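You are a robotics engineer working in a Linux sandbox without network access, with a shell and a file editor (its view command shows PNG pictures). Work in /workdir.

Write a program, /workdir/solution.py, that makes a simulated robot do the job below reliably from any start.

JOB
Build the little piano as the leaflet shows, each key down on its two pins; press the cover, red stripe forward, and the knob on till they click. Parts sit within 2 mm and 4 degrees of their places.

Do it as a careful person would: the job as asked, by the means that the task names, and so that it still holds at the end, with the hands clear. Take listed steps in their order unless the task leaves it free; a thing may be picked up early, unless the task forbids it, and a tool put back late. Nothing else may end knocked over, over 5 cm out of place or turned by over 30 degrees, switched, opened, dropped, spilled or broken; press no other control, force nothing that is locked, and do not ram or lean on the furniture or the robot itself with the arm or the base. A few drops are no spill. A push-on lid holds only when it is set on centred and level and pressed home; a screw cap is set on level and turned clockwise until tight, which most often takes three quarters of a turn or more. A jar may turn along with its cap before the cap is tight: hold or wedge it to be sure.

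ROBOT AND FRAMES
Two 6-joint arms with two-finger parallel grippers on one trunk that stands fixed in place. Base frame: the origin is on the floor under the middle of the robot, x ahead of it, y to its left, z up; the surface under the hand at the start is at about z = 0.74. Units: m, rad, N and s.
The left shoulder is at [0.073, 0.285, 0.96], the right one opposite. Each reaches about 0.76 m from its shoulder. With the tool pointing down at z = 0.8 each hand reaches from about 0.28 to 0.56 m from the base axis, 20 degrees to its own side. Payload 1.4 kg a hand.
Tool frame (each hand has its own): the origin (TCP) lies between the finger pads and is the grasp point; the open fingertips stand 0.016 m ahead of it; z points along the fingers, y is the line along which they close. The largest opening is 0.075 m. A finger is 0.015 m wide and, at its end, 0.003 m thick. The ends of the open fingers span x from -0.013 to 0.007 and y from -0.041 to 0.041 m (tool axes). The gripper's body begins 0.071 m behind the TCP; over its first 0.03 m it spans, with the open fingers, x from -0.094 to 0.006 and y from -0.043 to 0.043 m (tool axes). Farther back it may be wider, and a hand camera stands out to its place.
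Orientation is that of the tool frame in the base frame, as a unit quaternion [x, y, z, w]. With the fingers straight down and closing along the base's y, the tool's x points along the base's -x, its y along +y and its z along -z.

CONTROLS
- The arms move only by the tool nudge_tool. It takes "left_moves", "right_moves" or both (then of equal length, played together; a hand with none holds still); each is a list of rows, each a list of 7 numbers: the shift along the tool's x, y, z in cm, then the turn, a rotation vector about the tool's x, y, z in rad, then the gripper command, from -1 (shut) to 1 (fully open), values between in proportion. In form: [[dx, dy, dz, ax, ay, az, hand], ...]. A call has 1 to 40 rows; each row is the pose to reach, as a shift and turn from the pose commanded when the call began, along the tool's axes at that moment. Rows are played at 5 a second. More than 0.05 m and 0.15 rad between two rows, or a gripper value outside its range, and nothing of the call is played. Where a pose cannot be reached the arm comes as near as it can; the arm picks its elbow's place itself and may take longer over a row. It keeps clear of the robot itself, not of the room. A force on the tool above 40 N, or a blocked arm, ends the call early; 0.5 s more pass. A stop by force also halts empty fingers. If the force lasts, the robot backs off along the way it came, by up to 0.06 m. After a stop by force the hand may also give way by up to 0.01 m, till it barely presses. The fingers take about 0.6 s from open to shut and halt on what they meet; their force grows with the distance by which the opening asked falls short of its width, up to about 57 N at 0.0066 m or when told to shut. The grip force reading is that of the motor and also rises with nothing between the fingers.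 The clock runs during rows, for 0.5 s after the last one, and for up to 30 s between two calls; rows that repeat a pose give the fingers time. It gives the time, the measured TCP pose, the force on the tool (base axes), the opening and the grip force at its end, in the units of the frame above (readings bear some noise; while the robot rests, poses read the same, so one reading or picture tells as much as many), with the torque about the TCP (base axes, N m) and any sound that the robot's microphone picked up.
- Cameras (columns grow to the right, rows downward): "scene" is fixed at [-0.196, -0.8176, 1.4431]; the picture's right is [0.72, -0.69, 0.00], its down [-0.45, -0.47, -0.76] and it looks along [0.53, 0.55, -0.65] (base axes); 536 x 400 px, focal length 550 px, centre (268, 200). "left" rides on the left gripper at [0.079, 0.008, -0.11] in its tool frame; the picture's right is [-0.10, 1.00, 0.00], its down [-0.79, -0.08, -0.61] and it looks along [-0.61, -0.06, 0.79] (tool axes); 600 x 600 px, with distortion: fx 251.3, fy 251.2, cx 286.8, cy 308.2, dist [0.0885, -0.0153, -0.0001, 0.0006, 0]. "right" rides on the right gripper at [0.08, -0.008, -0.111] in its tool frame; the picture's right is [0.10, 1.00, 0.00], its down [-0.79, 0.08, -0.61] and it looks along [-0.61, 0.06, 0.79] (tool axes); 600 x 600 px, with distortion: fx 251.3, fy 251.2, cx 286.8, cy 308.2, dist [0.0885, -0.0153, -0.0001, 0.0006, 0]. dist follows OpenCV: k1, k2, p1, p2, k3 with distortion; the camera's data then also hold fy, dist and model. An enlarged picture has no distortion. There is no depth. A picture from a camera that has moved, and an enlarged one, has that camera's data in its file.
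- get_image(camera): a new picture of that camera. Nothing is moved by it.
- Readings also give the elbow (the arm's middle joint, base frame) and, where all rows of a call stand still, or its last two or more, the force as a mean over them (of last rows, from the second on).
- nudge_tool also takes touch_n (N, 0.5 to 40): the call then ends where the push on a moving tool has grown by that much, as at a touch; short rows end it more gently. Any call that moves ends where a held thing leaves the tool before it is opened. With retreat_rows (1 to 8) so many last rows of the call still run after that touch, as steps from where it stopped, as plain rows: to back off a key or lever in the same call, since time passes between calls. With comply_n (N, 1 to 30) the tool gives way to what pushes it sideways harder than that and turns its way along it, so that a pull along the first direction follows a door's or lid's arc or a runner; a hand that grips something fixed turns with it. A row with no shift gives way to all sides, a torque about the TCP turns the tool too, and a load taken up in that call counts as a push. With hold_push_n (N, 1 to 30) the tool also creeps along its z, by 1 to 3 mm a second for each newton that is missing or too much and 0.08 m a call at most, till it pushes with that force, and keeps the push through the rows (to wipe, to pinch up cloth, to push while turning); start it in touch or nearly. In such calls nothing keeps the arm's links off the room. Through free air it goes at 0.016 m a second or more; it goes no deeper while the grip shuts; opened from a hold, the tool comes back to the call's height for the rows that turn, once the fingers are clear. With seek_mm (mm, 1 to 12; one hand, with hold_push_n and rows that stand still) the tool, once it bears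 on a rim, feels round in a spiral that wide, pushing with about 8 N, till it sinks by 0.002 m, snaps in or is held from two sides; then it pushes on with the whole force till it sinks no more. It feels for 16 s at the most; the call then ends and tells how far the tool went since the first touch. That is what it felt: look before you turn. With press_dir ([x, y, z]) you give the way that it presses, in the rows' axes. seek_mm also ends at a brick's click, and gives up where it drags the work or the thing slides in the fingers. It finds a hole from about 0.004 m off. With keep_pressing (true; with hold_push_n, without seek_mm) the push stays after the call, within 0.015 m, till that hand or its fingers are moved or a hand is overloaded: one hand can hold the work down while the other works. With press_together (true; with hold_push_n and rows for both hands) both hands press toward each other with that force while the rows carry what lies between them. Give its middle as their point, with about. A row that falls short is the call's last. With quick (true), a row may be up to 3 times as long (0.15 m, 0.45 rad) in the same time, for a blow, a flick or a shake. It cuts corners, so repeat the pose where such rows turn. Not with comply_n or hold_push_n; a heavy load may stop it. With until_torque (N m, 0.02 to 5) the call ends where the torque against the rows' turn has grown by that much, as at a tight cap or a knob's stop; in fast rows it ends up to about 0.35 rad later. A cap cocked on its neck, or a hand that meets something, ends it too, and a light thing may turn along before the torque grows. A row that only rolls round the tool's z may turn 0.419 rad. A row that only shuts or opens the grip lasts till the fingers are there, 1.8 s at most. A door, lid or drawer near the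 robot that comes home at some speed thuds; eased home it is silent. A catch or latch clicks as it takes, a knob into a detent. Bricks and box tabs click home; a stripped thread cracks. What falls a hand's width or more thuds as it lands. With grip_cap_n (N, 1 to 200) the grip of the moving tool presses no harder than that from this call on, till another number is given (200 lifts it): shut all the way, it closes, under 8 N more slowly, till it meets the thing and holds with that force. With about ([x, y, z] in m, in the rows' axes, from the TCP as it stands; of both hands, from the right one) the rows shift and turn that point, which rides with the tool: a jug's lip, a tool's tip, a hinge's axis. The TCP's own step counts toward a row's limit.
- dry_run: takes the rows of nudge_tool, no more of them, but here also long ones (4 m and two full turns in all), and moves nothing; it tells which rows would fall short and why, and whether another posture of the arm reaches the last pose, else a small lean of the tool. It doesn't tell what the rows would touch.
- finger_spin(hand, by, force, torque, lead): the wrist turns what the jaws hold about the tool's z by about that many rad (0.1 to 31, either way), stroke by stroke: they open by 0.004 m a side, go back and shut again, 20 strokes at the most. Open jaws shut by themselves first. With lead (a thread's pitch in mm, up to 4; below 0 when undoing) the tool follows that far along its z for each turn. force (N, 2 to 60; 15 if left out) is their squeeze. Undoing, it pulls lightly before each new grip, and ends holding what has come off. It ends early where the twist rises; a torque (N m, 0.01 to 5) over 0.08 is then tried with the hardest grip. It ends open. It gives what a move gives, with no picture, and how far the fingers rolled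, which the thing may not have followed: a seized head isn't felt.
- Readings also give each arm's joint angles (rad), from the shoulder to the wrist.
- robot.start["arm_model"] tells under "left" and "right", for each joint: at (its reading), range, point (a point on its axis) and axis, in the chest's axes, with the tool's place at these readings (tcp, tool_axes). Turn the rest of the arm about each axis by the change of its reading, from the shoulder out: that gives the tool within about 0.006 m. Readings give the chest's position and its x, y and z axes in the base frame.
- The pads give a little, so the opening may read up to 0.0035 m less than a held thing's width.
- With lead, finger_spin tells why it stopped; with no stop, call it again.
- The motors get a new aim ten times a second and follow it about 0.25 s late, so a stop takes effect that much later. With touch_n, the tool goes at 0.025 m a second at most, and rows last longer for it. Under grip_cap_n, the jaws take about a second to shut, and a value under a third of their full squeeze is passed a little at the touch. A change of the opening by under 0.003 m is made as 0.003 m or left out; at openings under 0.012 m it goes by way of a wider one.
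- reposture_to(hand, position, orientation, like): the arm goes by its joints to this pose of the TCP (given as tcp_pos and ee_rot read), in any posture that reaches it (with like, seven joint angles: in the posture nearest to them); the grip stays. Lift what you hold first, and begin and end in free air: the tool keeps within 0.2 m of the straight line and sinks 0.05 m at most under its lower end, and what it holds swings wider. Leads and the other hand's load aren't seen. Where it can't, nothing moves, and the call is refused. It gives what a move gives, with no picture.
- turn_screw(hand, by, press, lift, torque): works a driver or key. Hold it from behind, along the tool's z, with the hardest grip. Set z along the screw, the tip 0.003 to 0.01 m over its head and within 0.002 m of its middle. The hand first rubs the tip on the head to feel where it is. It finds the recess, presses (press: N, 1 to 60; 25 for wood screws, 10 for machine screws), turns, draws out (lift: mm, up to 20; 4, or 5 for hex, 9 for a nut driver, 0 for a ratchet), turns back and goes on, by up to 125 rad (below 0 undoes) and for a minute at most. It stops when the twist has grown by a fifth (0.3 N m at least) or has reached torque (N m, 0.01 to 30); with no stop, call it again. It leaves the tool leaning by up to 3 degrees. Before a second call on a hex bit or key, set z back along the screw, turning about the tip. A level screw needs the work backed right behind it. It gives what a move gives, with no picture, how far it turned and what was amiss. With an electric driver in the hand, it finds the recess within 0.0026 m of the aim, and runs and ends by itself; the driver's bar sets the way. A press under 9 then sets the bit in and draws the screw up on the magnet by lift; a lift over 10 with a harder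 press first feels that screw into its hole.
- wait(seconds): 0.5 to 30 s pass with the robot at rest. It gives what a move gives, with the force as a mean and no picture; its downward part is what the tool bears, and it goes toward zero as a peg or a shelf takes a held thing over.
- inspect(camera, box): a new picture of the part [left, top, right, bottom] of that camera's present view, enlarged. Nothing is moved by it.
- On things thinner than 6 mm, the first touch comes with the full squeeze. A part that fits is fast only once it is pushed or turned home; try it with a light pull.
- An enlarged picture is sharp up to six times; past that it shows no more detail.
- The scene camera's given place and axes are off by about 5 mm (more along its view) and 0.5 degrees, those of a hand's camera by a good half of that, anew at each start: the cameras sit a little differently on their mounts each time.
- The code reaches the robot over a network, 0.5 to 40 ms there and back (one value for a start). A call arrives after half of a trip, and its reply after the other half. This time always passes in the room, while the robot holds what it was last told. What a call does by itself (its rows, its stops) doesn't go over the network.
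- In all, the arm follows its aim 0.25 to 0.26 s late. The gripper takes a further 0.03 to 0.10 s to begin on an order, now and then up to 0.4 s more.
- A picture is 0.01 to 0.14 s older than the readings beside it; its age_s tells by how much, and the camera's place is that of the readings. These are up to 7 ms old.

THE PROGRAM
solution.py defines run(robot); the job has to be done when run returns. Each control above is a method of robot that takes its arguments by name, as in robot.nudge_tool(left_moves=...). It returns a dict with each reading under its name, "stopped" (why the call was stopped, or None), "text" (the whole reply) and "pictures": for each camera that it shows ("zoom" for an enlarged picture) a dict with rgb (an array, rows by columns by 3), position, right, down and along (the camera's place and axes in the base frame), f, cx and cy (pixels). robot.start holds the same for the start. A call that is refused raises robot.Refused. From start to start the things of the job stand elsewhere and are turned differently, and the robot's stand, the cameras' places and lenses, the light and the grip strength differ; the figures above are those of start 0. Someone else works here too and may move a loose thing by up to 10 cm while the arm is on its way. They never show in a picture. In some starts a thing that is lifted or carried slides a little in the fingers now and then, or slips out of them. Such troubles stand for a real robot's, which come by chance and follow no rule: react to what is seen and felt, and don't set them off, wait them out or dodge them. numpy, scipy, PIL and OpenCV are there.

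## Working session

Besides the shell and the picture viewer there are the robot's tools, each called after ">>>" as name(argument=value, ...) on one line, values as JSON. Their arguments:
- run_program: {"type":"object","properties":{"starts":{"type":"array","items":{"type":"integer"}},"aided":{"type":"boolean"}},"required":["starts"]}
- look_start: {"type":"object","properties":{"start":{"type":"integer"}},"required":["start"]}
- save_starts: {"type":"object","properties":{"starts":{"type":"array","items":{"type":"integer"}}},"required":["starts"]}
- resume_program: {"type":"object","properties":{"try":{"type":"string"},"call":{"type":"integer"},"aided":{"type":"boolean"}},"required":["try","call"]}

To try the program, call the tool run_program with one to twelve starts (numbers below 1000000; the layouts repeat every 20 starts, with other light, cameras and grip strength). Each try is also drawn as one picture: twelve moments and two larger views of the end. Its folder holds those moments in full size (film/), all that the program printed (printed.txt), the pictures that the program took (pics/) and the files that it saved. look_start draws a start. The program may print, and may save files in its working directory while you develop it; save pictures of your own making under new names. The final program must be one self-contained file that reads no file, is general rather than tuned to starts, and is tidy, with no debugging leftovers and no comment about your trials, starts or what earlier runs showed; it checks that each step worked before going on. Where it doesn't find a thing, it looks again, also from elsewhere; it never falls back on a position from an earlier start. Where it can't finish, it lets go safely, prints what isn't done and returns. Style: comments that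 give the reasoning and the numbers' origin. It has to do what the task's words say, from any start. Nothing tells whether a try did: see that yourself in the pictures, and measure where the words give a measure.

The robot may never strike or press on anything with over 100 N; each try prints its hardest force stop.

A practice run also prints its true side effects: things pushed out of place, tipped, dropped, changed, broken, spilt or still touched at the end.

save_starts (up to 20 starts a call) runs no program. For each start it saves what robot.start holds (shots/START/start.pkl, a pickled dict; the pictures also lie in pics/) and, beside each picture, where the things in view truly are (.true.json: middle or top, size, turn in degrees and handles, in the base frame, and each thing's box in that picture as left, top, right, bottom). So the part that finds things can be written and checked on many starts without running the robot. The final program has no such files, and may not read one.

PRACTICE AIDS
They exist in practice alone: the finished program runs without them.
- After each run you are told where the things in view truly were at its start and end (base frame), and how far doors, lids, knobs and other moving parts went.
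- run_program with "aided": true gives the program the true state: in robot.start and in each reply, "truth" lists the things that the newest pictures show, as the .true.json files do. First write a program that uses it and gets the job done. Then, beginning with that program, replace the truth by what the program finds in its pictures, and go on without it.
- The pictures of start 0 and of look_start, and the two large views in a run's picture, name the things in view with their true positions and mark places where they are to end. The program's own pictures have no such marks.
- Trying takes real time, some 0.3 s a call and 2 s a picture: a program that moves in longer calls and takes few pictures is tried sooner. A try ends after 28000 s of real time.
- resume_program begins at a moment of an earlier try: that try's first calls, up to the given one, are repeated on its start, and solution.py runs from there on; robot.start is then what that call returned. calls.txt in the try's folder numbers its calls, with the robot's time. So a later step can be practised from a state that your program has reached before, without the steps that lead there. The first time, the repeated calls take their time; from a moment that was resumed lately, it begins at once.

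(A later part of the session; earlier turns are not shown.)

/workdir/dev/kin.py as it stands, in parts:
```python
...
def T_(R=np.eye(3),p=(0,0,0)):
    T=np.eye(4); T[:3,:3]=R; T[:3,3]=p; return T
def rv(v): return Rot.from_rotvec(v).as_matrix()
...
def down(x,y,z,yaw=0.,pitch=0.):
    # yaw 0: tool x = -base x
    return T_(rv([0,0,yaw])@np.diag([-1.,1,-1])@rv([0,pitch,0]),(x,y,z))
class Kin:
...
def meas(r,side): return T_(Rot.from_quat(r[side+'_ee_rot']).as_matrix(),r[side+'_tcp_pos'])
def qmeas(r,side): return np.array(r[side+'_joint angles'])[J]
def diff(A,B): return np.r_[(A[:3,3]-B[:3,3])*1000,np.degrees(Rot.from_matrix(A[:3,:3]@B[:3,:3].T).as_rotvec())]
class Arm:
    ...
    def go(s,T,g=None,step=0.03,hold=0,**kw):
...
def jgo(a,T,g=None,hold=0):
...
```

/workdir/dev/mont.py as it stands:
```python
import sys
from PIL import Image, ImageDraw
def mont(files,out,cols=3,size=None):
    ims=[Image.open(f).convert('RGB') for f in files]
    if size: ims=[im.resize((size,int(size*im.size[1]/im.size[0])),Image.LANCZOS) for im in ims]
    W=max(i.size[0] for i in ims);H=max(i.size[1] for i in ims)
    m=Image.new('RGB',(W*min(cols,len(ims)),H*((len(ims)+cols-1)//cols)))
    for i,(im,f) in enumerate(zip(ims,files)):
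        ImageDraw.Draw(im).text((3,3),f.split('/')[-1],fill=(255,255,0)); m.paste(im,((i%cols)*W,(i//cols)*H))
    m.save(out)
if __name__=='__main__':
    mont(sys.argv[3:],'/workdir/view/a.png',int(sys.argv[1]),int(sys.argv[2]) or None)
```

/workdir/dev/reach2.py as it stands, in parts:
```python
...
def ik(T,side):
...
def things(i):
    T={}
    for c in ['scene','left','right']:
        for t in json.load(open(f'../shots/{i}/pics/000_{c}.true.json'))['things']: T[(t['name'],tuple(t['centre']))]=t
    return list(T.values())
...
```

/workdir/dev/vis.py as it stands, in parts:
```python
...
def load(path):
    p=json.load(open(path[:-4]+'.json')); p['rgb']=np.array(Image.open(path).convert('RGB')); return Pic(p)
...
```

View /workdir/view/a.png

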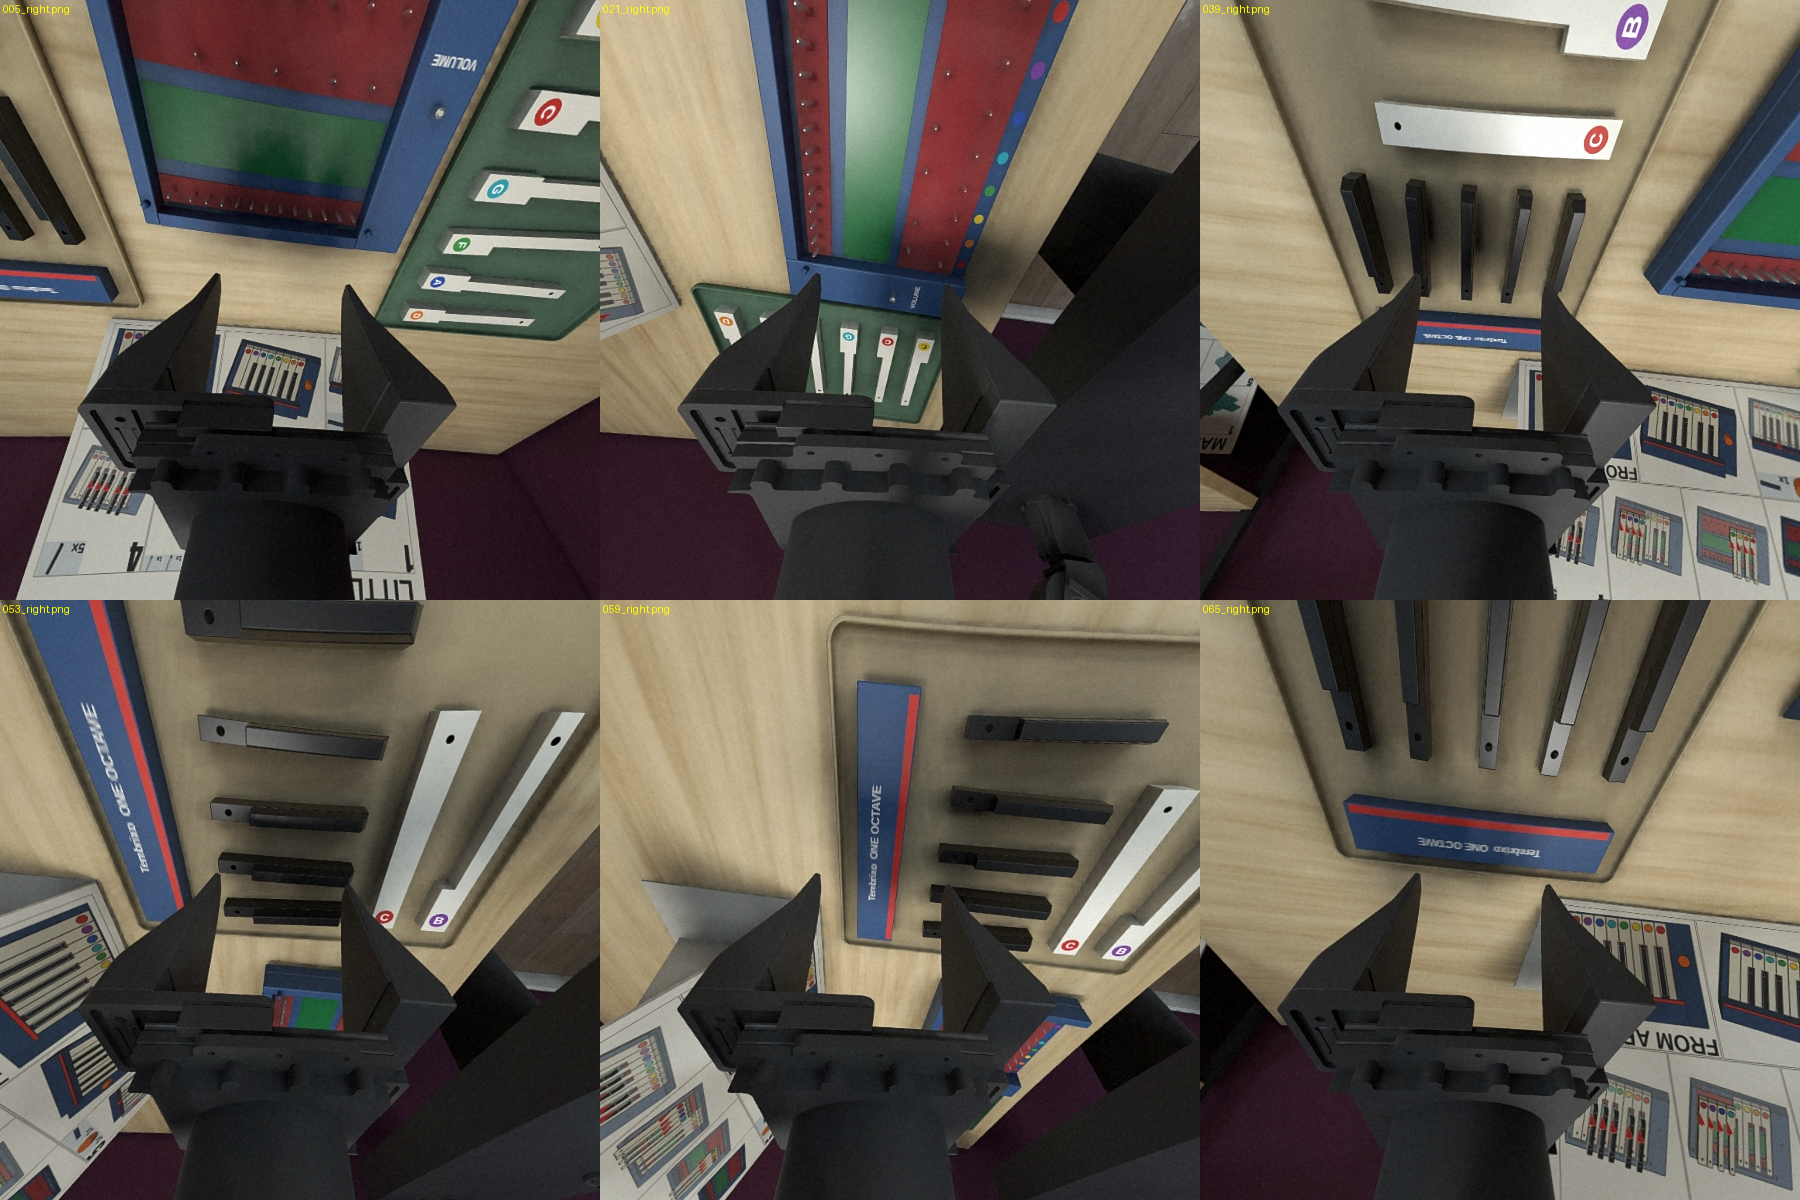

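```bash
cd /workdir; python3 dev/mont.py 3 600 runs/008_start9/pics/{126_right,127_zoom,130_right,131_zoom}.png runs/006_start9/pics/{078_zoom,084_zoom}.png; cd dev; python3 -c "
from reach2 import *
for i in range(20):
    th=things(i); b=[t for t in th if t['name']=='key bed'][0]
    print(i,'bed',b['centre'][:2],b['yaw'],'|',' '.join('%s(%d,%d,%d|%d)'%(t['name'][:2].strip(),t['centre'][0]*1000,t['centre'][1]*1000,t['foot_top_z'][0]*1000-740,t['yaw']) for t in sorted(th,key=lambda t:t['name']) if t['name']!='key bed'))
"
```

```text
0 bed [0.332, -0.132] 173.0 | a(427,139,4|0) b(219,-428,4|179) c(272,136,4|0) d(479,140,4|2) e(220,134,4|2) f(376,138,4|3) g(324,137,4|1) ke(479,-449,4|-90) sh(367,-357,4|-88) sh(367,-403,4|-91) sh(366,-449,4|-90) sh(366,-495,4|-92) sh(366,-541,4|-89) to(271,-428,4|-179) vo(347,262,4|-89)
1 bed [0.304, -0.035] 81.0 | a(426,238,4|-1) b(215,-320,4|179) c(270,238,4|-1) d(478,238,4|1) e(218,238,4|1) f(374,238,4|2) g(323,248,4|-3) ke(475,-340,4|-90) sh(363,-248,4|-88) sh(363,-294,4|-91) sh(363,-340,4|-90) sh(363,-386,4|-92) sh(294,-426,4|91) to(267,-320,4|-179) vo(348,363,4|-90)
2 bed [0.421, -0.09] -149.0 | a(530,202,4|-3) b(315,-370,4|179) c(374,207,4|-3) d(582,201,4|-1) e(322,208,4|-1) f(478,204,4|0) g(426,205,4|-2) ke(575,-390,4|-90) sh(462,-298,4|-88) sh(462,-344,4|-91) sh(463,-390,4|-90) sh(462,-436,4|-92) sh(462,-482,4|-89) to(367,-370,4|-179) vo(515,320,4|-7)
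3 bed [0.472, 0.038] -14.0 | a(454,467,4|87) b(316,-229,4|-178) c(367,340,4|-4) d(574,328,4|-2) e(315,343,4|-2) f(470,334,4|-1) g(419,337,4|-3) ke(577,-236,4|-87) sh(460,-150,4|-85) sh(462,-196,4|-88) sh(465,-224,4|95) sh(467,-287,4|-89) sh(469,-333,4|-86) to(364,-273,4|180) vo(582,440,4|-39)
4 bed [0.439, -0.056] -3.0 | a(575,244,4|-2) b(366,-328,4|178) c(419,246,4|-2) d(627,243,4|0) e(367,247,4|0) f(523,245,4|1) g(471,246,4|-1) ke(626,-351,4|-91) sh(514,-258,4|-89) sh(514,-304,4|-92) sh(513,-350,4|-91) sh(512,-396,4|-93) sh(512,-442,4|-90) to(418,-328,4|-180) vo(499,370,4|-91)
5 bed [0.398, 0.016] -95.0 | a(470,304,4|-2) b(265,-270,4|179) c(314,307,4|-2) d(522,303,4|0) e(262,308,4|0) f(418,305,4|1) g(370,342,4|2) ke(525,-290,4|-90) sh(412,-198,4|-88) sh(412,-244,4|-91) sh(413,-290,4|-90) sh(412,-336,4|-92) sh(412,-382,4|-89) to(317,-270,4|-179) vo(470,420,4|56)
6 bed [0.335, 0.064] -84.0 | a(430,342,4|-4) b(215,-220,4|179) c(274,350,4|-4) d(482,340,4|-2) e(222,352,4|-2) f(394,427,5|-3) g(326,347,4|-3) ke(475,-240,4|-90) sh(385,-138,4|73) sh(362,-194,4|-91) sh(381,-245,4|-92) sh(362,-286,4|-92) sh(362,-332,4|-89) to(271,-272,4|180) vo(474,450,4|73)
7 bed [0.475, 0.01] -97.0 | a(523,283,4|-1) b(311,-261,4|8) c(367,283,4|-1) d(580,353,4|-173) e(315,283,4|1) f(471,283,4|2) g(419,283,4|0) ke(575,-300,4|-89) sh(461,-211,4|-87) sh(461,-257,4|-90) sh(462,-303,4|-89) sh(463,-349,4|-91) sh(464,-395,4|-88) to(367,-285,4|-178) vo(445,408,4|-90)
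8 bed [0.405, 0.003] -17.0 | a(476,288,4|-1) b(270,-281,4|180) c(320,288,4|-1) d(528,288,4|1) e(268,288,4|1) f(424,288,4|2) g(372,288,4|0) ke(531,-298,4|-89) sh(417,-207,4|-87) sh(418,-253,4|-90) sh(418,-299,4|-89) sh(419,-345,4|-91) sh(419,-391,4|-88) to(322,-280,4|-178) vo(398,413,4|-90)
9 bed [0.341, -0.075] -91.0 | a(476,188,4|-1) b(269,-371,4|-179) c(320,188,4|-1) d(528,188,4|1) e(268,188,4|1) f(424,188,4|2) g(372,188,4|0) ke(530,-382,4|-88) sh(414,-294,4|-86) sh(416,-340,4|-89) sh(417,-386,4|-88) sh(419,-432,4|-90) sh(420,-478,4|-87) to(321,-369,4|-177) vo(398,313,4|-90)
10 bed [0.467, -0.033] 1.0 | a(526,238,4|-1) b(324,-324,4|178) c(370,238,4|-1) d(578,238,4|1) e(318,238,4|1) f(474,238,4|2) g(422,238,4|0) ke(584,-350,4|-91) sh(474,-256,4|-89) sh(472,-302,4|-92) sh(471,-348,4|-91) sh(468,-409,4|88) sh(469,-440,4|-90) to(376,-325,4|180) vo(527,367,4|24)
11 bed [0.509, -0.026] 164.0 | a(581,239,4|1) b(365,-320,4|179) c(425,235,4|1) d(633,241,4|3) e(373,233,4|3) f(529,238,4|4) g(477,236,4|2) gr(503,259,0|-88) ke(625,-340,4|-90) sh(512,-248,4|-88) sh(512,-294,4|-91) sh(513,-340,4|-90) sh(512,-386,4|-92) sh(512,-432,4|-89) to(417,-320,4|-179)
12 bed [0.401, 0.019] -88.0 | a(476,288,4|-1) b(265,-272,4|174) c(320,288,4|-1) d(533,377,5|0) e(268,288,4|1) f(424,288,4|2) g(372,288,4|0) ke(523,-313,4|-95) sh(418,-212,4|-93) sh(415,-258,4|-96) sh(411,-304,4|-95) sh(407,-350,4|-97) sh(403,-396,4|-94) to(317,-276,4|176) vo(414,420,4|81)
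13 bed [0.314, -0.143] -163.0 | a(430,144,4|-1) b(215,-428,4|179) c(274,145,4|-1) d(482,144,4|1) e(222,145,4|1) f(378,144,4|2) g(326,145,4|0) ke(475,-448,4|-90) sh(363,-356,4|-88) sh(363,-402,4|-91) sh(363,-448,4|-90) sh(363,-494,4|-92) sh(363,-540,4|-89) to(267,-428,4|-179) vo(352,270,4|-90)
14 bed [0.31, 0.018] -169.0 | a(426,288,4|-1) b(215,-270,4|179) c(270,288,4|-1) d(478,288,4|1) e(218,288,4|1) f(374,288,4|2) g(322,288,4|0) ke(475,-290,4|-90) sh(362,-198,4|-88) sh(362,-244,4|-91) sh(363,-290,4|-90) sh(362,-336,4|-92) sh(338,-383,4|83) to(267,-270,4|-179) vo(348,413,4|-90)
15 bed [0.446, -0.057] -89.0 | a(526,238,4|-1) b(319,-340,4|-179) c(370,238,4|-1) d(578,238,4|1) e(318,238,4|1) f(474,238,4|2) g(422,238,4|0) ke(580,-353,4|-88) sh(465,-264,4|-86) sh(466,-310,4|-89) sh(467,-356,4|-88) sh(469,-402,4|-90) sh(470,-448,4|-87) to(371,-338,4|-177) vo(448,363,4|-90)
16 bed [0.439, -0.144] 178.0 | a(526,138,4|-1) b(315,-421,4|-179) c(370,138,4|-1) d(578,138,4|1) e(318,138,4|1) f(474,138,4|2) g(422,138,4|0) ke(576,-432,4|-88) sh(460,-344,4|-86) sh(462,-390,4|-89) sh(463,-436,4|-88) sh(465,-482,4|-90) sh(359,-527,4|-81) to(367,-419,4|-177) vo(529,270,4|59)
17 bed [0.362, -0.031] 84.0 | a(519,235,4|-4) b(315,-320,4|179) c(363,244,4|-4) d(571,232,4|-2) e(311,247,4|-2) f(467,238,4|-1) g(417,230,4|170) ke(575,-340,4|-90) sh(463,-248,4|-88) sh(463,-294,4|-91) sh(463,-340,4|-90) sh(463,-386,4|-92) sh(463,-432,4|-89) to(367,-320,4|-179) vo(448,364,4|-93)
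18 bed [0.374, 0.025] -1.0 | a(419,343,4|-3) b(215,-220,4|179) c(264,350,4|-3) d(471,341,4|-1) e(212,352,4|-1) f(367,345,4|0) g(315,348,4|-2) ke(475,-240,4|-90) sh(363,-148,4|-88) sh(363,-194,4|-91) sh(363,-240,4|-90) sh(363,-286,4|-92) sh(363,-332,4|-89) to(267,-220,4|-179) vo(452,471,4|95)
19 bed [0.34, -0.064] -178.0 | a(426,188,4|-1) b(218,-375,4|177) c(270,188,4|-1) d(478,188,4|1) e(218,188,4|1) f(374,188,4|2) g(322,188,4|0) ke(477,-404,4|-92) sh(367,-308,4|-90) sh(366,-354,4|-93) sh(364,-400,4|-92) sh(363,-446,4|-94) sh(361,-492,4|-91) to(269,-377,4|179) vo(358,317,4|-19)
```

View /workdir/view/a.png

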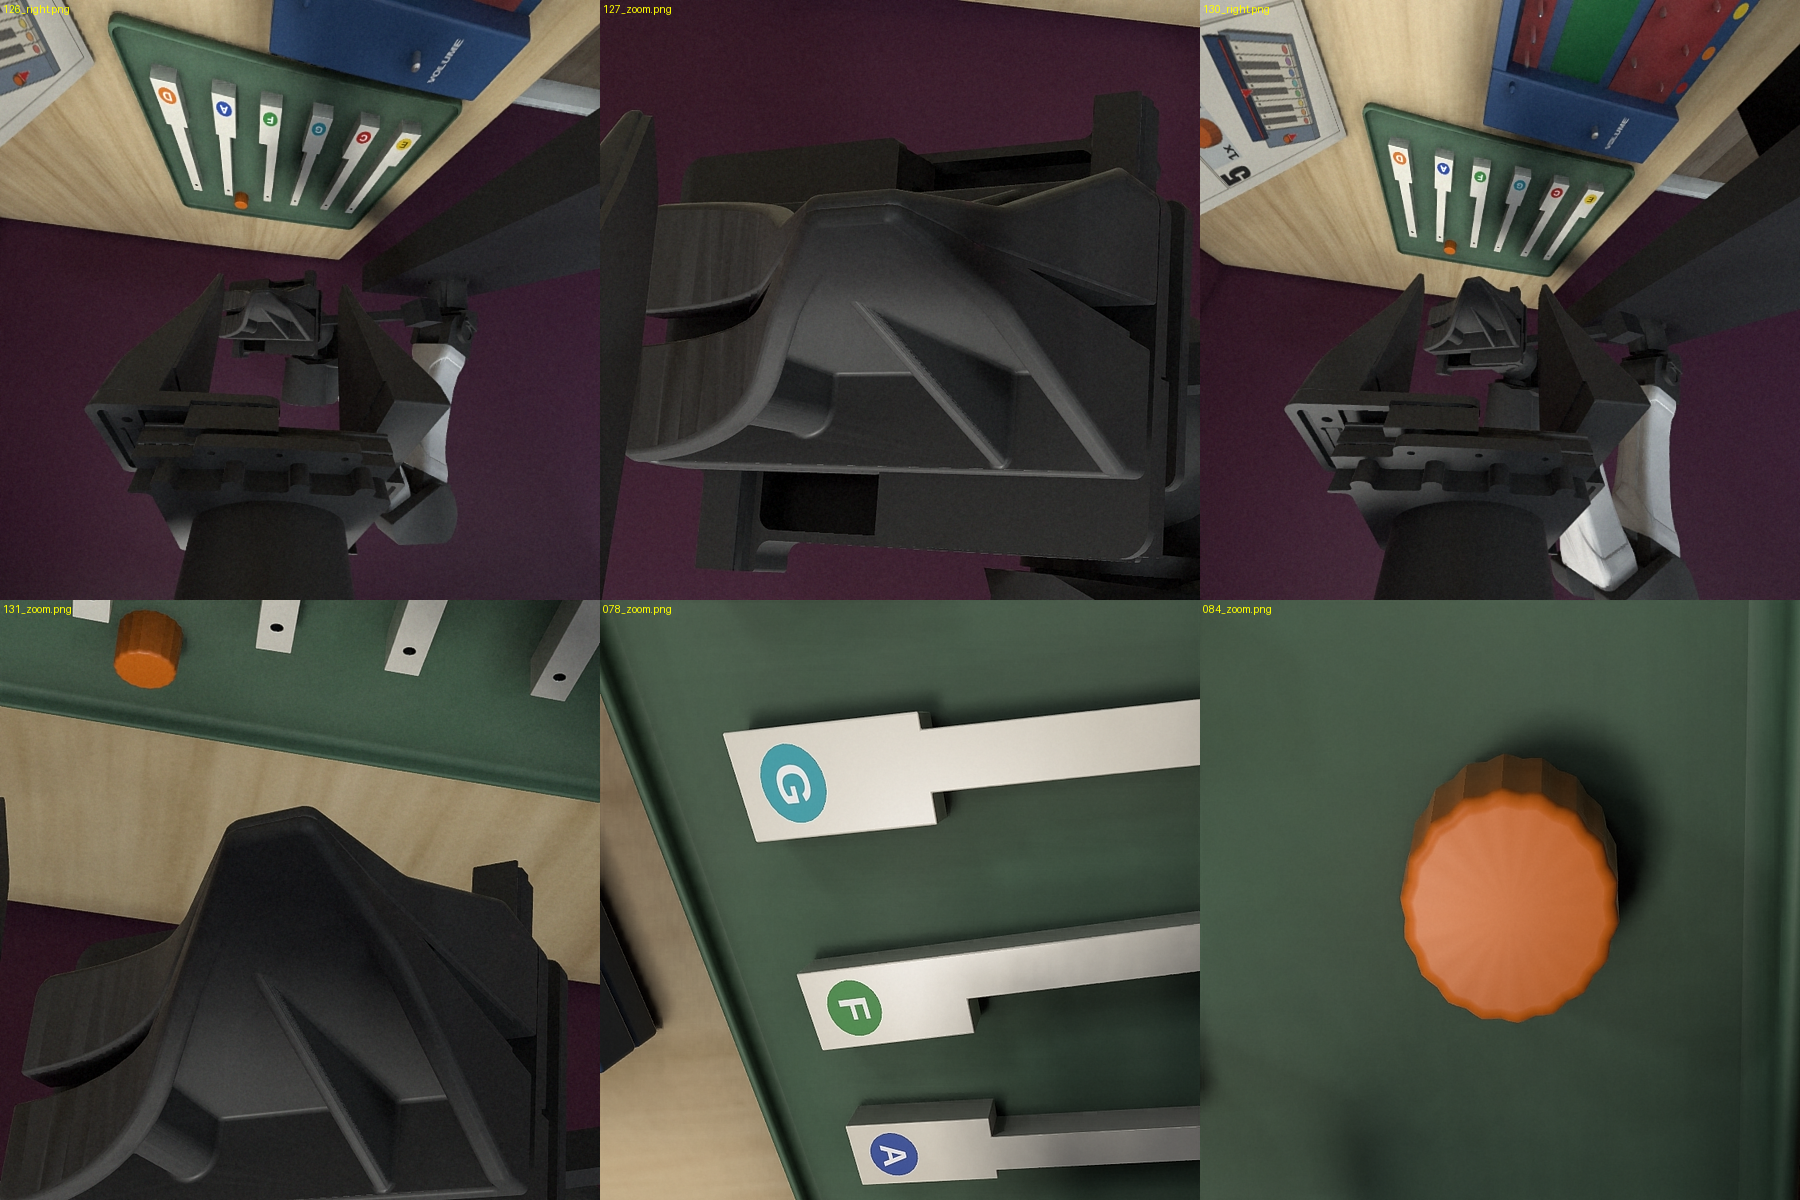

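```bash
cd /workdir; cat > solution.py <<'EOF'
import sys; sys.path.insert(0,'/workdir/dev')
import numpy as np, time, pickle
from kin import *
def run(robot):
    a=Arm(robot,'left'); o=Arm(robot,'right')
    bed=[t for t in robot.start['truth'] if t['name']=='key bed'][0]
    c=np.array(bed['centre']); yaw=np.radians(bed['yaw'])
    jgo(o,down(0.3,-0.4,0.98))
    def at(c,yaw,z): return T_(rv([0,0,yaw]),(c[0],c[1],0))@down(-0.102,0.02,z,-np.pi/2)
    jgo(a,at(c,yaw,0.85)); robot.get_image(camera='left')
    a.go(at(c,yaw,0.768),step=0.015,hold=2); robot.get_image(camera='left')
    r=a.go(a.cmd,g=-1,hold=4); print(r['text'])
    robot.get_image(camera='left')
    for k in range(1,5):
        r=a.go(at(c+np.array([-0.07,0,0])*k/4,yaw-np.radians(50)*k/4,0.775),step=0.004)
        print(r['stopped'],r['left_wrist_force'],r['left_moment'],diff(meas(r,'left'),a.cmd).round(1)); r=robot.get_image(camera='left')
        print([t for t in r['truth'] if t['name']=='key bed'])
    a.go(a.cmd,g=1,hold=3); a.go(T_(p=(0,0,0.1))@a.cmd)
EOF
```

```text
(no output)
```

>>> run_program(starts=[8], aided=true)

```text
start 8: the program ran to its end; ended at 21 s after 17 calls; force stops 0; side effects: none; picture: runs/012_start8/film.png
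truly, at the start (base frame, m): key bed middle [0.405, 0.003, 0.765], turned -17.0 degrees; c note key middle [0.32, 0.288, 0.752], turned -1.0 degrees; sharp key middle [0.417, -0.207, 0.758], turned -87.0 degrees; d note key middle [0.528, 0.288, 0.752], turned 1.0 degrees; sharp key middle [0.418, -0.253, 0.758], turned -90.0 degrees; e note key middle [0.268, 0.288, 0.752], turned 1.0 degrees; f note key middle [0.424, 0.288, 0.752], turned 2.0 degrees; sharp key middle [0.418, -0.299, 0.758], turned -89.0 degrees; g note key middle [0.372, 0.288, 0.752], turned 0.0 degrees; sharp key middle [0.419, -0.345, 0.758], turned -91.0 degrees; a note key middle [0.476, 0.288, 0.752], turned -1.0 degrees; sharp key middle [0.419, -0.391, 0.758], turned -88.0 degrees; b note key middle [0.27, -0.281, 0.752], turned 180.0 degrees; top c note key middle [0.322, -0.28, 0.752], turned -178.0 degrees; key cover middle [0.531, -0.298, 0.754], turned -89.0 degrees; volume knob middle [0.398, 0.413, 0.753], turned -90.0 degrees
truly, at the end (base frame, m): key bed middle [0.328, -0.008, 0.765], turned -67.0 degrees; c note key middle [0.32, 0.288, 0.752], turned -1.0 degrees; sharp key middle [0.417, -0.207, 0.758], turned -87.0 degrees; d note key middle [0.528, 0.288, 0.752], turned 1.0 degrees; sharp key middle [0.417, -0.253, 0.758], turned -90.0 degrees; e note key middle [0.268, 0.288, 0.752], turned 1.0 degrees; f note key middle [0.424, 0.288, 0.752], turned 2.0 degrees; sharp key middle [0.418, -0.299, 0.758], turned -89.0 degrees; g note key middle [0.372, 0.288, 0.752], turned 0.0 degrees; sharp key middle [0.418, -0.345, 0.758], turned -91.0 degrees; a note key middle [0.476, 0.288, 0.752], turned -1.0 degrees; sharp key middle [0.419, -0.391, 0.758], turned -88.0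 degrees; b note key middle [0.27, -0.281, 0.752], turned 180.0 degrees; top c note key middle [0.322, -0.281, 0.752], turned -178.0 degrees; key cover middle [0.53, -0.298, 0.754], turned -89.0 degrees; volume knob middle [0.398, 0.413, 0.753], turned -90.0 degrees
t: 12.4
left_tcp_pos: [0.3087, 0.0536, 0.7755]
left_ee_rot: [0.797, 0.604, -0.006, -0.007]
left_wrist_force: [2.4, -1.7, 4.5]
left_mean force: [0.33, -1.35, 3.74]
left_moment: [0.52, 0.7, 0.38]
left_grip_width: 0.0455
left_grip_force: 56.8
left_joint angles: [0.878, 0.644, 0.0, 1.831, 0.681, 1.559, -0.965]
left_elbow: [0.1741, 0.163, 1.171]
right_tcp_pos: [0.304, -0.4022, 0.9782]
right_ee_rot: [0.003, 1.0, -0.006, -0.001]
right_wrist_force: [1.4, -0.6, 0.2]
right_mean force: [1.41, -0.06, 0.33]
right_moment: [-0.04, 0.0, -0.01]
right_grip_width: 0.0751
right_grip_force: 0.0
right_joint angles: [-0.335, 0.124, 0.0, 1.702, 1.312, 1.583, -0.33]
right_elbow: [0.11, -0.3169, 1.222]
left joints allow a turn about the tool's z of: [1.047, -3.142]
chest position: [-0.0001, 0.0, 0.96]
chest axes: [[1.0, 0.0, 0.0], [0.0, 1.0, 0.0001], [0.0, -0.0001, 1.0]]
None [-0.6, -7.6, 2.2] [0.97, 0.69, 0.21] [ -9.5 -10.7  -0.2  -1.7   2.6   1.4]
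[{'name': 'key bed', 'centre': [0.38, -0.013, 0.765], 'size': [0.248, 0.183, 0.05], 'yaw': -31.0, 'tilt': 0, 'foot_top_z': [0.74, 0.79]}]
None [-0.5, -6.0, 4.1] [0.75, 0.52, 0.75] [-12.9 -11.2  -0.8  -2.    3.4   3.1]
[{'name': 'key bed', 'centre': [0.362, -0.014, 0.765], 'size': [0.248, 0.183, 0.05], 'yaw': -42.0, 'tilt': 0, 'foot_top_z': [0.74, 0.791]}]
None [0.0, -4.2, -5.3] [0.67, 0.41, 0.59] [-14.7  -8.3  -1.3  -1.5   3.9   4.2]
[{'name': 'key bed', 'centre': [0.346, -0.011, 0.765], 'size': [0.248, 0.183, 0.05], 'yaw': -54.0, 'tilt': 0, 'foot_top_z': [0.74, 0.79]}]
None [-1.0, -3.2, -0.2] [-0.21, 0.38, 0.67] [-16.   -3.5  -1.7  -0.6   3.7   4.3]
[{'name': 'key bed', 'centre': [0.329, -0.008, 0.765], 'size': [0.248, 0.183, 0.05], 'yaw': -66.0, 'tilt': 0, 'foot_top_z': [0.74, 0.79]}]
```

```bash
cd /workdir/dev; python3 -c "
import pickle,numpy as np
from reach2 import *
import kin
np.set_printoptions(precision=4,suppress=True,linewidth=200)
for i in range(0,20,3):
    s=pickle.load(open(f'../shots/{i}/start.pkl','rb'))
    o=[]
    for side,sg in (('left',1),('right',-1)):
        k=kin.Kin(s,side); T=k.T0.copy(); T[:3,3]*=1000
        q=ik(T,sg)[0]; at=k.at.copy()
        if sg>0: at=at*[-1,1,1,1,-1,-1]+[0,0,0,0,np.pi,0]
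        o+=[k.pt[0],(q-at)*1000,T[:3,3].round()]
    print(i,s['chest position'],*o)
print(s['arm_model']['left']); print(s['left_joint angles'],s['left_tcp_pos'],s['left_ee_rot']); print(s.keys())
print([t for t in things(11) if 'tray' in t['name']])
"; cd ..; python3 dev/mont.py 5 360 shots/{0..19}/pics/000_right.png
```

```text
0 [0.0, 0.0, 0.9599] [0.06  0.3   0.919] [-0.3984 -0.4368  1.0774 -0.5005 -0.0114 -0.4416] [273.  15. 968.] [ 0.06  -0.3    0.919] [ 0.313  -0.8898  1.4412 -0.53   -0.0403  0.3948] [ 277. -185. 1030.]
3 [0.0, 0.0, 0.9602] [0.06   0.3    0.9193] [-0.339  -0.9582  0.3943  0.4917 -0.0408 -0.3077] [330. 216. 966.] [ 0.06   -0.3     0.9193] [-0.1868 -0.9054  0.1864  0.6261 -0.0553 -0.0878] [ 290. -420.  962.]
6 [-0.0001, 0.0, 0.96] [0.0599 0.3    0.9191] [-0.1368 -1.1829  1.0908  0.1779  0.0735 -0.158 ] [307. 251. 966.] [ 0.0599 -0.3     0.9191] [ 0.6051 -0.9235  1.151  -0.2171 -0.0402  0.7245] [270.  -1. 991.]
9 [0.0002, -0.0, 0.96] [0.0602 0.3    0.9191] [ 0.1008  0.0394 -0.0196  0.0179  0.0365  0.1064] [ 256.   98. 1006.] [ 0.0602 -0.3     0.9191] [-0.1781 -0.1317 -0.0431  0.1191 -0.0695 -0.16  ] [ 368. -246.  967.]
12 [-0.0, 0.0, 0.9601] [0.06   0.3    0.9192] [-0.0643 -0.8168  0.5755  0.2313 -0.0103 -0.0984] [287. 170. 995.] [ 0.06   -0.3     0.9192] [ 0.3159 -0.8879  0.855   0.113  -0.0858  0.3417] [320. -85. 967.]
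15 [-0.0, 0.0, 0.96] [0.06   0.3    0.9191] [ 0.424  -0.7685  0.9521 -0.0897  0.0907  0.3428] [262. 460. 963.] [ 0.06   -0.3     0.9191] [ 0.1467 -0.7594  1.0163 -0.3398 -0.0249  0.2399] [ 308. -125.  995.]
18 [-0.0002, -0.0, 0.96] [0.0597 0.3    0.9191] [-0.0462 -2.0066  2.0067 -0.019  -0.0363 -0.351 ] [308. 249. 966.] [ 0.0599 -0.3     0.9191] [ 0.9976 -1.0927  1.492  -0.3381 -0.0283  0.7378] [ 264.  -63. 1003.]
{'at': [0.17942, 0.09268, 0.0, 1.78216, 1.26327, 1.57952, 0.17645], 'range': [[-2.58309, 3.01942], [-1.53589, 2.05949], [0.0, 0.0], [0.03491, 3.05433], [-1.53589, 1.53589], [0.03491, 3.10669], [-2.05949, 2.05949]], 'point': [[0.06, 0.3, -0.0409], [0.0797, 0.2964, 0.0], [0.0797, 0.2964, 0.0], [0.1037, 0.292, 0.2629], [0.3514, 0.2471, 0.2468], [0.3905, 0.24, 0.1729], [0.3518, 0.2474, 0.1375]], 'axis': [[0.0, 0.0, -1.0], [0.1785, 0.9839, 0.0], [0.0, 0.0, 0.0], [0.1785, 0.9839, 0.0], [0.1785, 0.9839, 0.0], [0.9839, -0.1785, 0.0035], [-0.005, -0.008, 1.0]], 'slides': [False, False, False, False, False, False, False], 'tcp': [0.3085, 0.2485, 0.0063], 'tool_axes': [[-1.0, 0.0031, -0.005], [0.003, 1.0, 0.008], [0.005, 0.008, -1.0]]}
[0.18, 0.093, 0.0, 1.782, 1.264, 1.58, 0.176] [0.3086, 0.2486, 0.9663] [0.002, 1.0, 0.004, 0.002]
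dict_keys(['stopped', 'text', 't', 'left_tcp_pos', 'left_ee_rot', 'left_wrist_force', 'left_moment', 'left_grip_width', 'left_grip_force', 'left_joint angles', 'left_elbow', 'right_tcp_pos', 'right_ee_rot', 'right_wrist_force', 'right_moment', 'right_grip_width', 'right_grip_force', 'right_joint angles', 'right_elbow', 'chest position', 'chest axes', 'pictures', 'arm_model'])
[{'name': 'green key tray', 'centre': [0.503, 0.259, 0.746], 'size': [0.27, 0.335, 0.012], 'yaw': -88.0, 'tilt': 0, 'foot_top_z': [0.74, 0.752], 'box': [523, 306, 603, 385]}]
```

View /workdir/view/a.png

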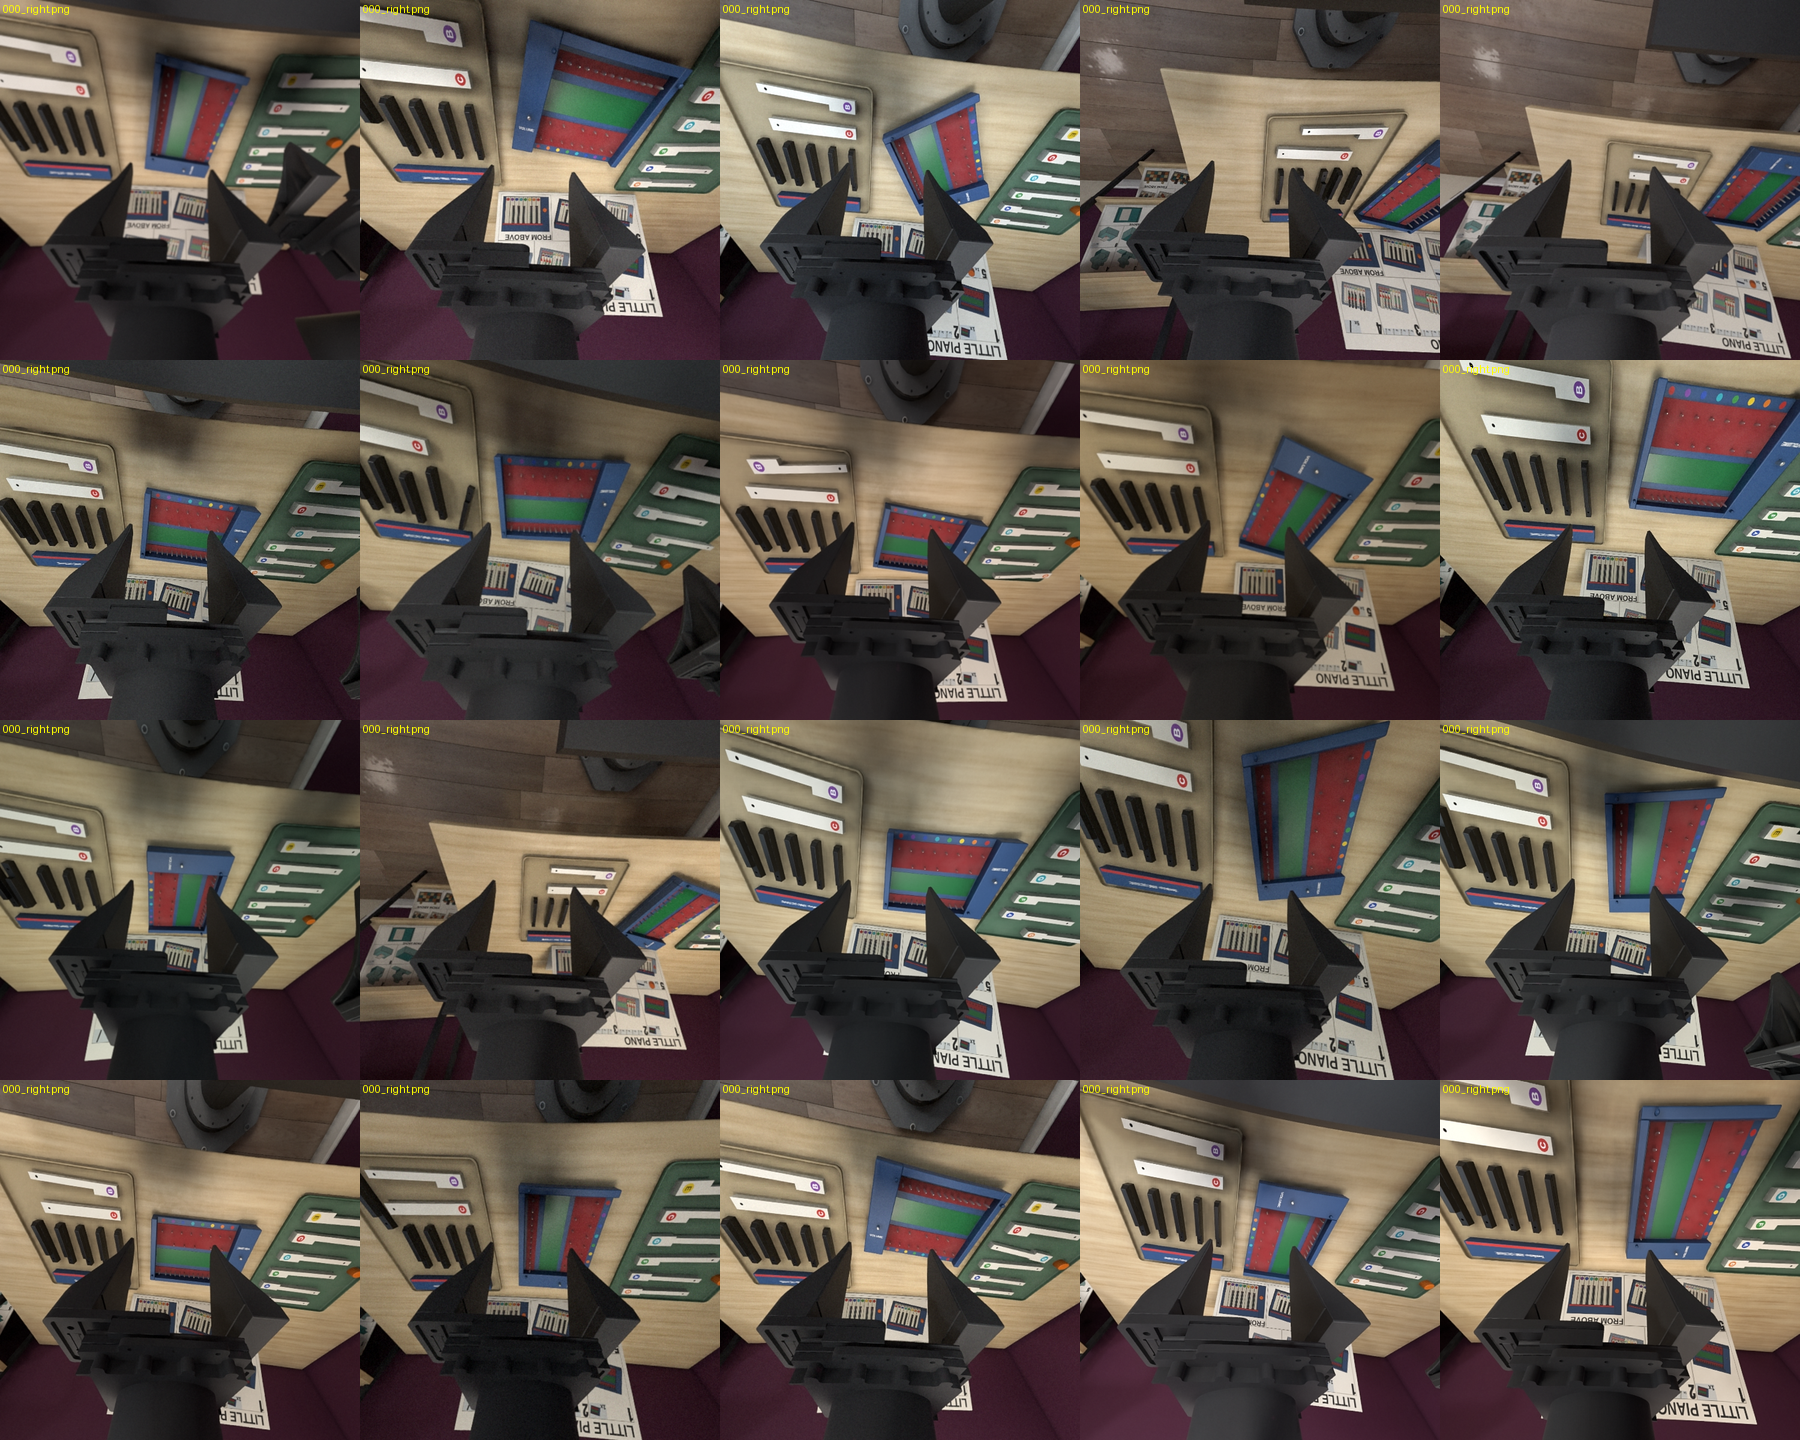

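```bash
cd /workdir/dev; cat > t2.py <<'EOF'
import pickle,numpy as np
from reach2 import *
import kin
np.set_printoptions(precision=1,suppress=True,linewidth=200)
start,log=pickle.load(open('../runs/011_start9/log.pkl','rb'))
q0=log[0]['qc']
for l in log[:66:1]:
    r=l['r']; T=kin.meas(r,'right'); T[:3,3]*=1000
    q=kin.qmeas(r,'right')
    if l['tag']!='rest' and int(round((l['qc']-q0)[0]*1e3))%4: continue
    print(l['tag'],(l['qc']-q0)[0].round(3),(q-l['qc'])*1e3,(ik(T,-1)[0]-q)*1e3)
print({k:v for k,v in log[0]['ps'][0].items() if k!='rgb'}); print(log[0]['r'])
for tag in ('d16x2','d36x2'):
  print(tag); print(np.array([(kin.qmeas(l['r'],'right')-l['qc'])*1e3 for l in log if l['tag']==tag]))
EOF
python3 t2.py
```

```text
rest 0.0 [ -5.3 -19.3 -10.7  26.4 -11.8 -31.8] [-0.1  1.1 -0.2  1.1 -1.5 -1.1]
rest 0.0 [ -4.3 -17.3 -10.7  14.4 -10.8  -8.8] [ 0.8 -1.3  2.2 -2.3 -0.8 -0.2]
rest 0.0 [ -4.3 -17.3 -10.7  14.4 -10.8  -8.8] [ 0.8 -1.1  2.4 -2.7 -0.8 -0.2]
rest 0.0 [ -4.3 -17.3 -10.7  14.4 -10.8  -8.8] [ 0.7 -1.5  3.4 -3.3 -0.8 -0.2]
rest 0.0 [ -4.3 -17.3  -9.7  14.4 -10.8  -8.8] [ 1.   0.7  0.5 -0.8 -0.2  0.1]
rest 0.0 [ -2.3 -15.3  -9.7  14.4 -10.8  -8.8] [-0.5 -2.4  2.6 -1.9 -0.2  0.6]
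rest 0.0 [ -2.3 -15.3  -9.7  14.4 -10.8  -7.8] [-0.4 -2.7  4.5 -3.4 -0.2 -0.3]
stair 0.004 [ -6.3 -19.3  -9.7   6.4 -12.8  -7.8] [ 0.5 -0.7  0.3 -1.8  0.6  0.5]
stair 0.008 [ -8.3 -20.3  -6.7   1.4 -11.8 -11.8] [-0.9 -0.5  0.5  1.  -0.6  1.1]
stair 0.012 [ -9.3 -20.3  -8.7  -2.6 -11.8 -10.8] [ 0.8 -1.3  1.3 -0.  -0.8 -1.2]
stair 0.016 [ -6.3 -19.3  -7.7  -5.6  -8.8  -9.8] [ 0.3 -0.9  0.4 -0.4 -0.3  0.4]
stair 0.02 [ -4.3 -18.3  -6.7  -7.6  -9.8  -7.8] [-1.3 -1.1  1.7 -2.4 -1.4 -1.2]
stair 0.024 [ -7.3 -20.3  -8.7  -9.6 -11.8 -10.8] [ 0.5  0.4 -0.2  1.6 -0.4  0.7]
stair 0.028 [ -7.3 -15.3 -10.7  -8.6 -10.8 -10.8] [ 1.2 -2.4  1.9 -1.7  0.8 -0.4]
stair 0.032 [ -6.3 -17.3 -11.7 -10.6 -10.8 -11.8] [ 1.1 -1.8  2.7 -0.6 -0.5  1.7]
stair 0.036 [ -8.3 -20.3  -6.7  -9.6 -11.8  -6.8] [-0.2 -2.1  1.2 -1.2 -0.3  1.6]
stair 0.04 [ -7.3 -18.3  -8.7 -10.6 -11.8  -5.8] [-0.9 -1.8  0.9  0.3 -1.3  1.2]
stair 0.036 [-3.3 -9.3 -4.7 -2.6 -7.8 -1.8] [ 0.5 -2.9  3.2 -1.6 -0.   0.8]
stair 0.032 [-1.3 -5.3 -0.7  1.4 -5.8  2.2] [ 0.5 -1.9  2.  -0.9 -0.7  0.7]
stair 0.028 [ 1.7 -1.3  3.3  5.4 -3.8  6.2] [-1.2 -1.1  1.4 -2.3 -0.2 -0.1]
stair 0.024 [3.7 2.7 7.3 7.4 0.2 9.2] [-0.7 -1.4  0.7 -2.3 -0.4 -2.6]
stair 0.02 [ 5.7  6.7  7.3 11.4  2.2  7.2] [ 1.2 -1.9  1.3 -1.2  1.2  1.2]
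stair 0.016 [ 9.7 10.7  9.3 10.4  6.2 10.2] [-0.6 -1.2  2.8 -0.4 -0.7  0.2]
stair 0.012 [ 8.7 14.7 13.3 12.4 10.2 10.2] [ 0.1 -1.2  0.4  1.1 -0.8 -0.1]
stair 0.008 [10.7 18.7 16.3 13.4 13.2 12.2] [-0.8 -1.1  0.9 -1.1 -0.5 -1. ]
stair 0.004 [ 7.7 22.7 11.3 17.4 13.2 11.2] [ 0.5 -2.6  3.8 -4.3 -0.9 -0. ]
stair 0.0 [ 8.7 24.7 11.3 12.4 16.2 13.2] [ 0.8 -1.2  3.6 -2.2  1.   1.2]
stair -0.004 [10.7 28.7 10.3 16.4 14.2  9.2] [-1.2 -2.3  3.  -4.1 -1.4 -1.1]
stair -0.008 [ 5.7 27.7 12.3 11.4 11.2  7.2] [ 0.4 -0.6  1.5 -0.1 -0.7  1.4]
stair -0.012 [ 6.7 26.7 15.3 10.4 10.2 10.2] [ 0.  -1.1  0.4 -0.8 -1.1 -3. ]
stair -0.016 [ 8.7 26.7 12.3 11.4 12.2 12.2] [ 0.6 -1.3  1.6 -0.5 -0.1 -0.4]
stair -0.02 [ 8.7 23.7 14.3 11.4 15.2 14.2] [ 1.5  0.5 -0.5 -0.  -0.2  0.6]
stair -0.024 [ 9.7 24.7 14.3 13.4 15.2  9.2] [-0.1  0.2 -0.2  2.4  1.   0.9]
stair -0.028 [ 8.7 26.7 13.3 16.4 14.2 12.2] [ 0.4 -0.8  1.9 -1.2  0.9 -0.4]
d16x2 0.0 [-0.5 -5.5 -0.   2.2 -0.8 -0.5] [-0.1 -1.2  2.8 -2.   0.4 -0.1]
{'position': array([ 0.3, -0.1,  1. ]), 'right': array([-0.1,  1. ,  0. ]), 'down': array([0.8, 0.1, 0.6]), 'along': array([ 0.6,  0.1, -0.8]), 'f': 251.3, 'cx': 286.8, 'cy': 308.2, 'fy': 251.2, 'dist': array([ 0.1, -0. , -0. ,  0. ,  0. ]), 'model': 'radial', 'age_s': 0.092}
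{'stopped': None, 't': 6.3, 'left_tcp_pos': [0.3011, 0.3998, 0.9781], 'left_ee_rot': [-0.001, 1.0, 0.001, -0.008], 'left_wrist_force': [2.3, -0.1, 0.7], 'left_moment': [-0.01, 0.0, 0.0], 'left_grip_width': 0.075, 'left_grip_force': 0.0, 'left_joint angles': [-0.333, 0.126, 0.0, 1.702, 1.328, 1.578, -0.332], 'left_elbow': [0.1101, 0.3171, 1.2221], 'right_tcp_pos': [0.3504, -0.0765, 0.8447], 'right_ee_rot': [-0.005, 1.0, 0.006, -0.003], 'right_wrist_force': [-0.4, 0.2, 0.7], 'right_moment': [0.0, 0.0, 0.0], 'right_grip_width': 0.075, 'right_grip_force': 0.0, 'right_joint angles': [0.585, 0.593, 0.0, 1.599, 0.946, 1.559, 0.576], 'right_elbow': [0.2, -0.2069, 1.179], "right joints allow a turn about the tool's z of": [1.396, -2.793], 'chest position': [0.0002, -0.0, 0.96], 'chest axes': [[1.0, 0.0, 0.0], [0.0, 1.0, 0.0], [0.0, 0.0, 1.0]], 'pictures': {}}
d16x2
[[-0.5 -5.5 -0.   2.2 -0.8 -0.5]
 [-0.6  3.1  3.5 -1.  -0.9 -2.4]
 [ 2.4 -2.9 -2.6  4.2 -1.   0.8]
 [ 0.4  5.5 -0.7  1.9 -1.6  0.5]
 [-0.7 -1.9  0.6  2.   0.6  0.7]
 [ 1.4  4.8 -0.7  1.   0.3 -0.4]
 [-2.  -1.8 -0.1  2.4 -0.1 -0.4]
 [-1.8  2.5  0.8  2.3 -0.   1.2]
 [ 0.3 -4.4  0.3  2.8  0.1  0.4]
 [-0.4  5.4  2.6  1.6 -2.9 -0.3]]
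d36x2
[[ 0.3 -1.8  0.6  2.6 -1.   0.3]
 [-1.1  5.4  0.7  1.4 -1.9 -0. ]
 [-0.9 -0.7  3.6 -0.7 -1.4  1.5]
 [-1.4  1.7  3.   0.6 -0.3  0.1]
 [-0.4 -2.9  2.5  1.1 -0.3 -0.2]
 [-0.8  3.3 -0.5  1.9 -0.8 -0.5]
 [-0.3  2.4 -1.4  4.9 -2.1 -1.4]
 [-2.3 -2.4  2.9 -0.5 -2.2 -1.8]
 [-2.6 -0.1  2.1 -1.3 -2.1  0.1]
 [-2.4  5.6  2.   0.5 -0.4 -2.3]]
```

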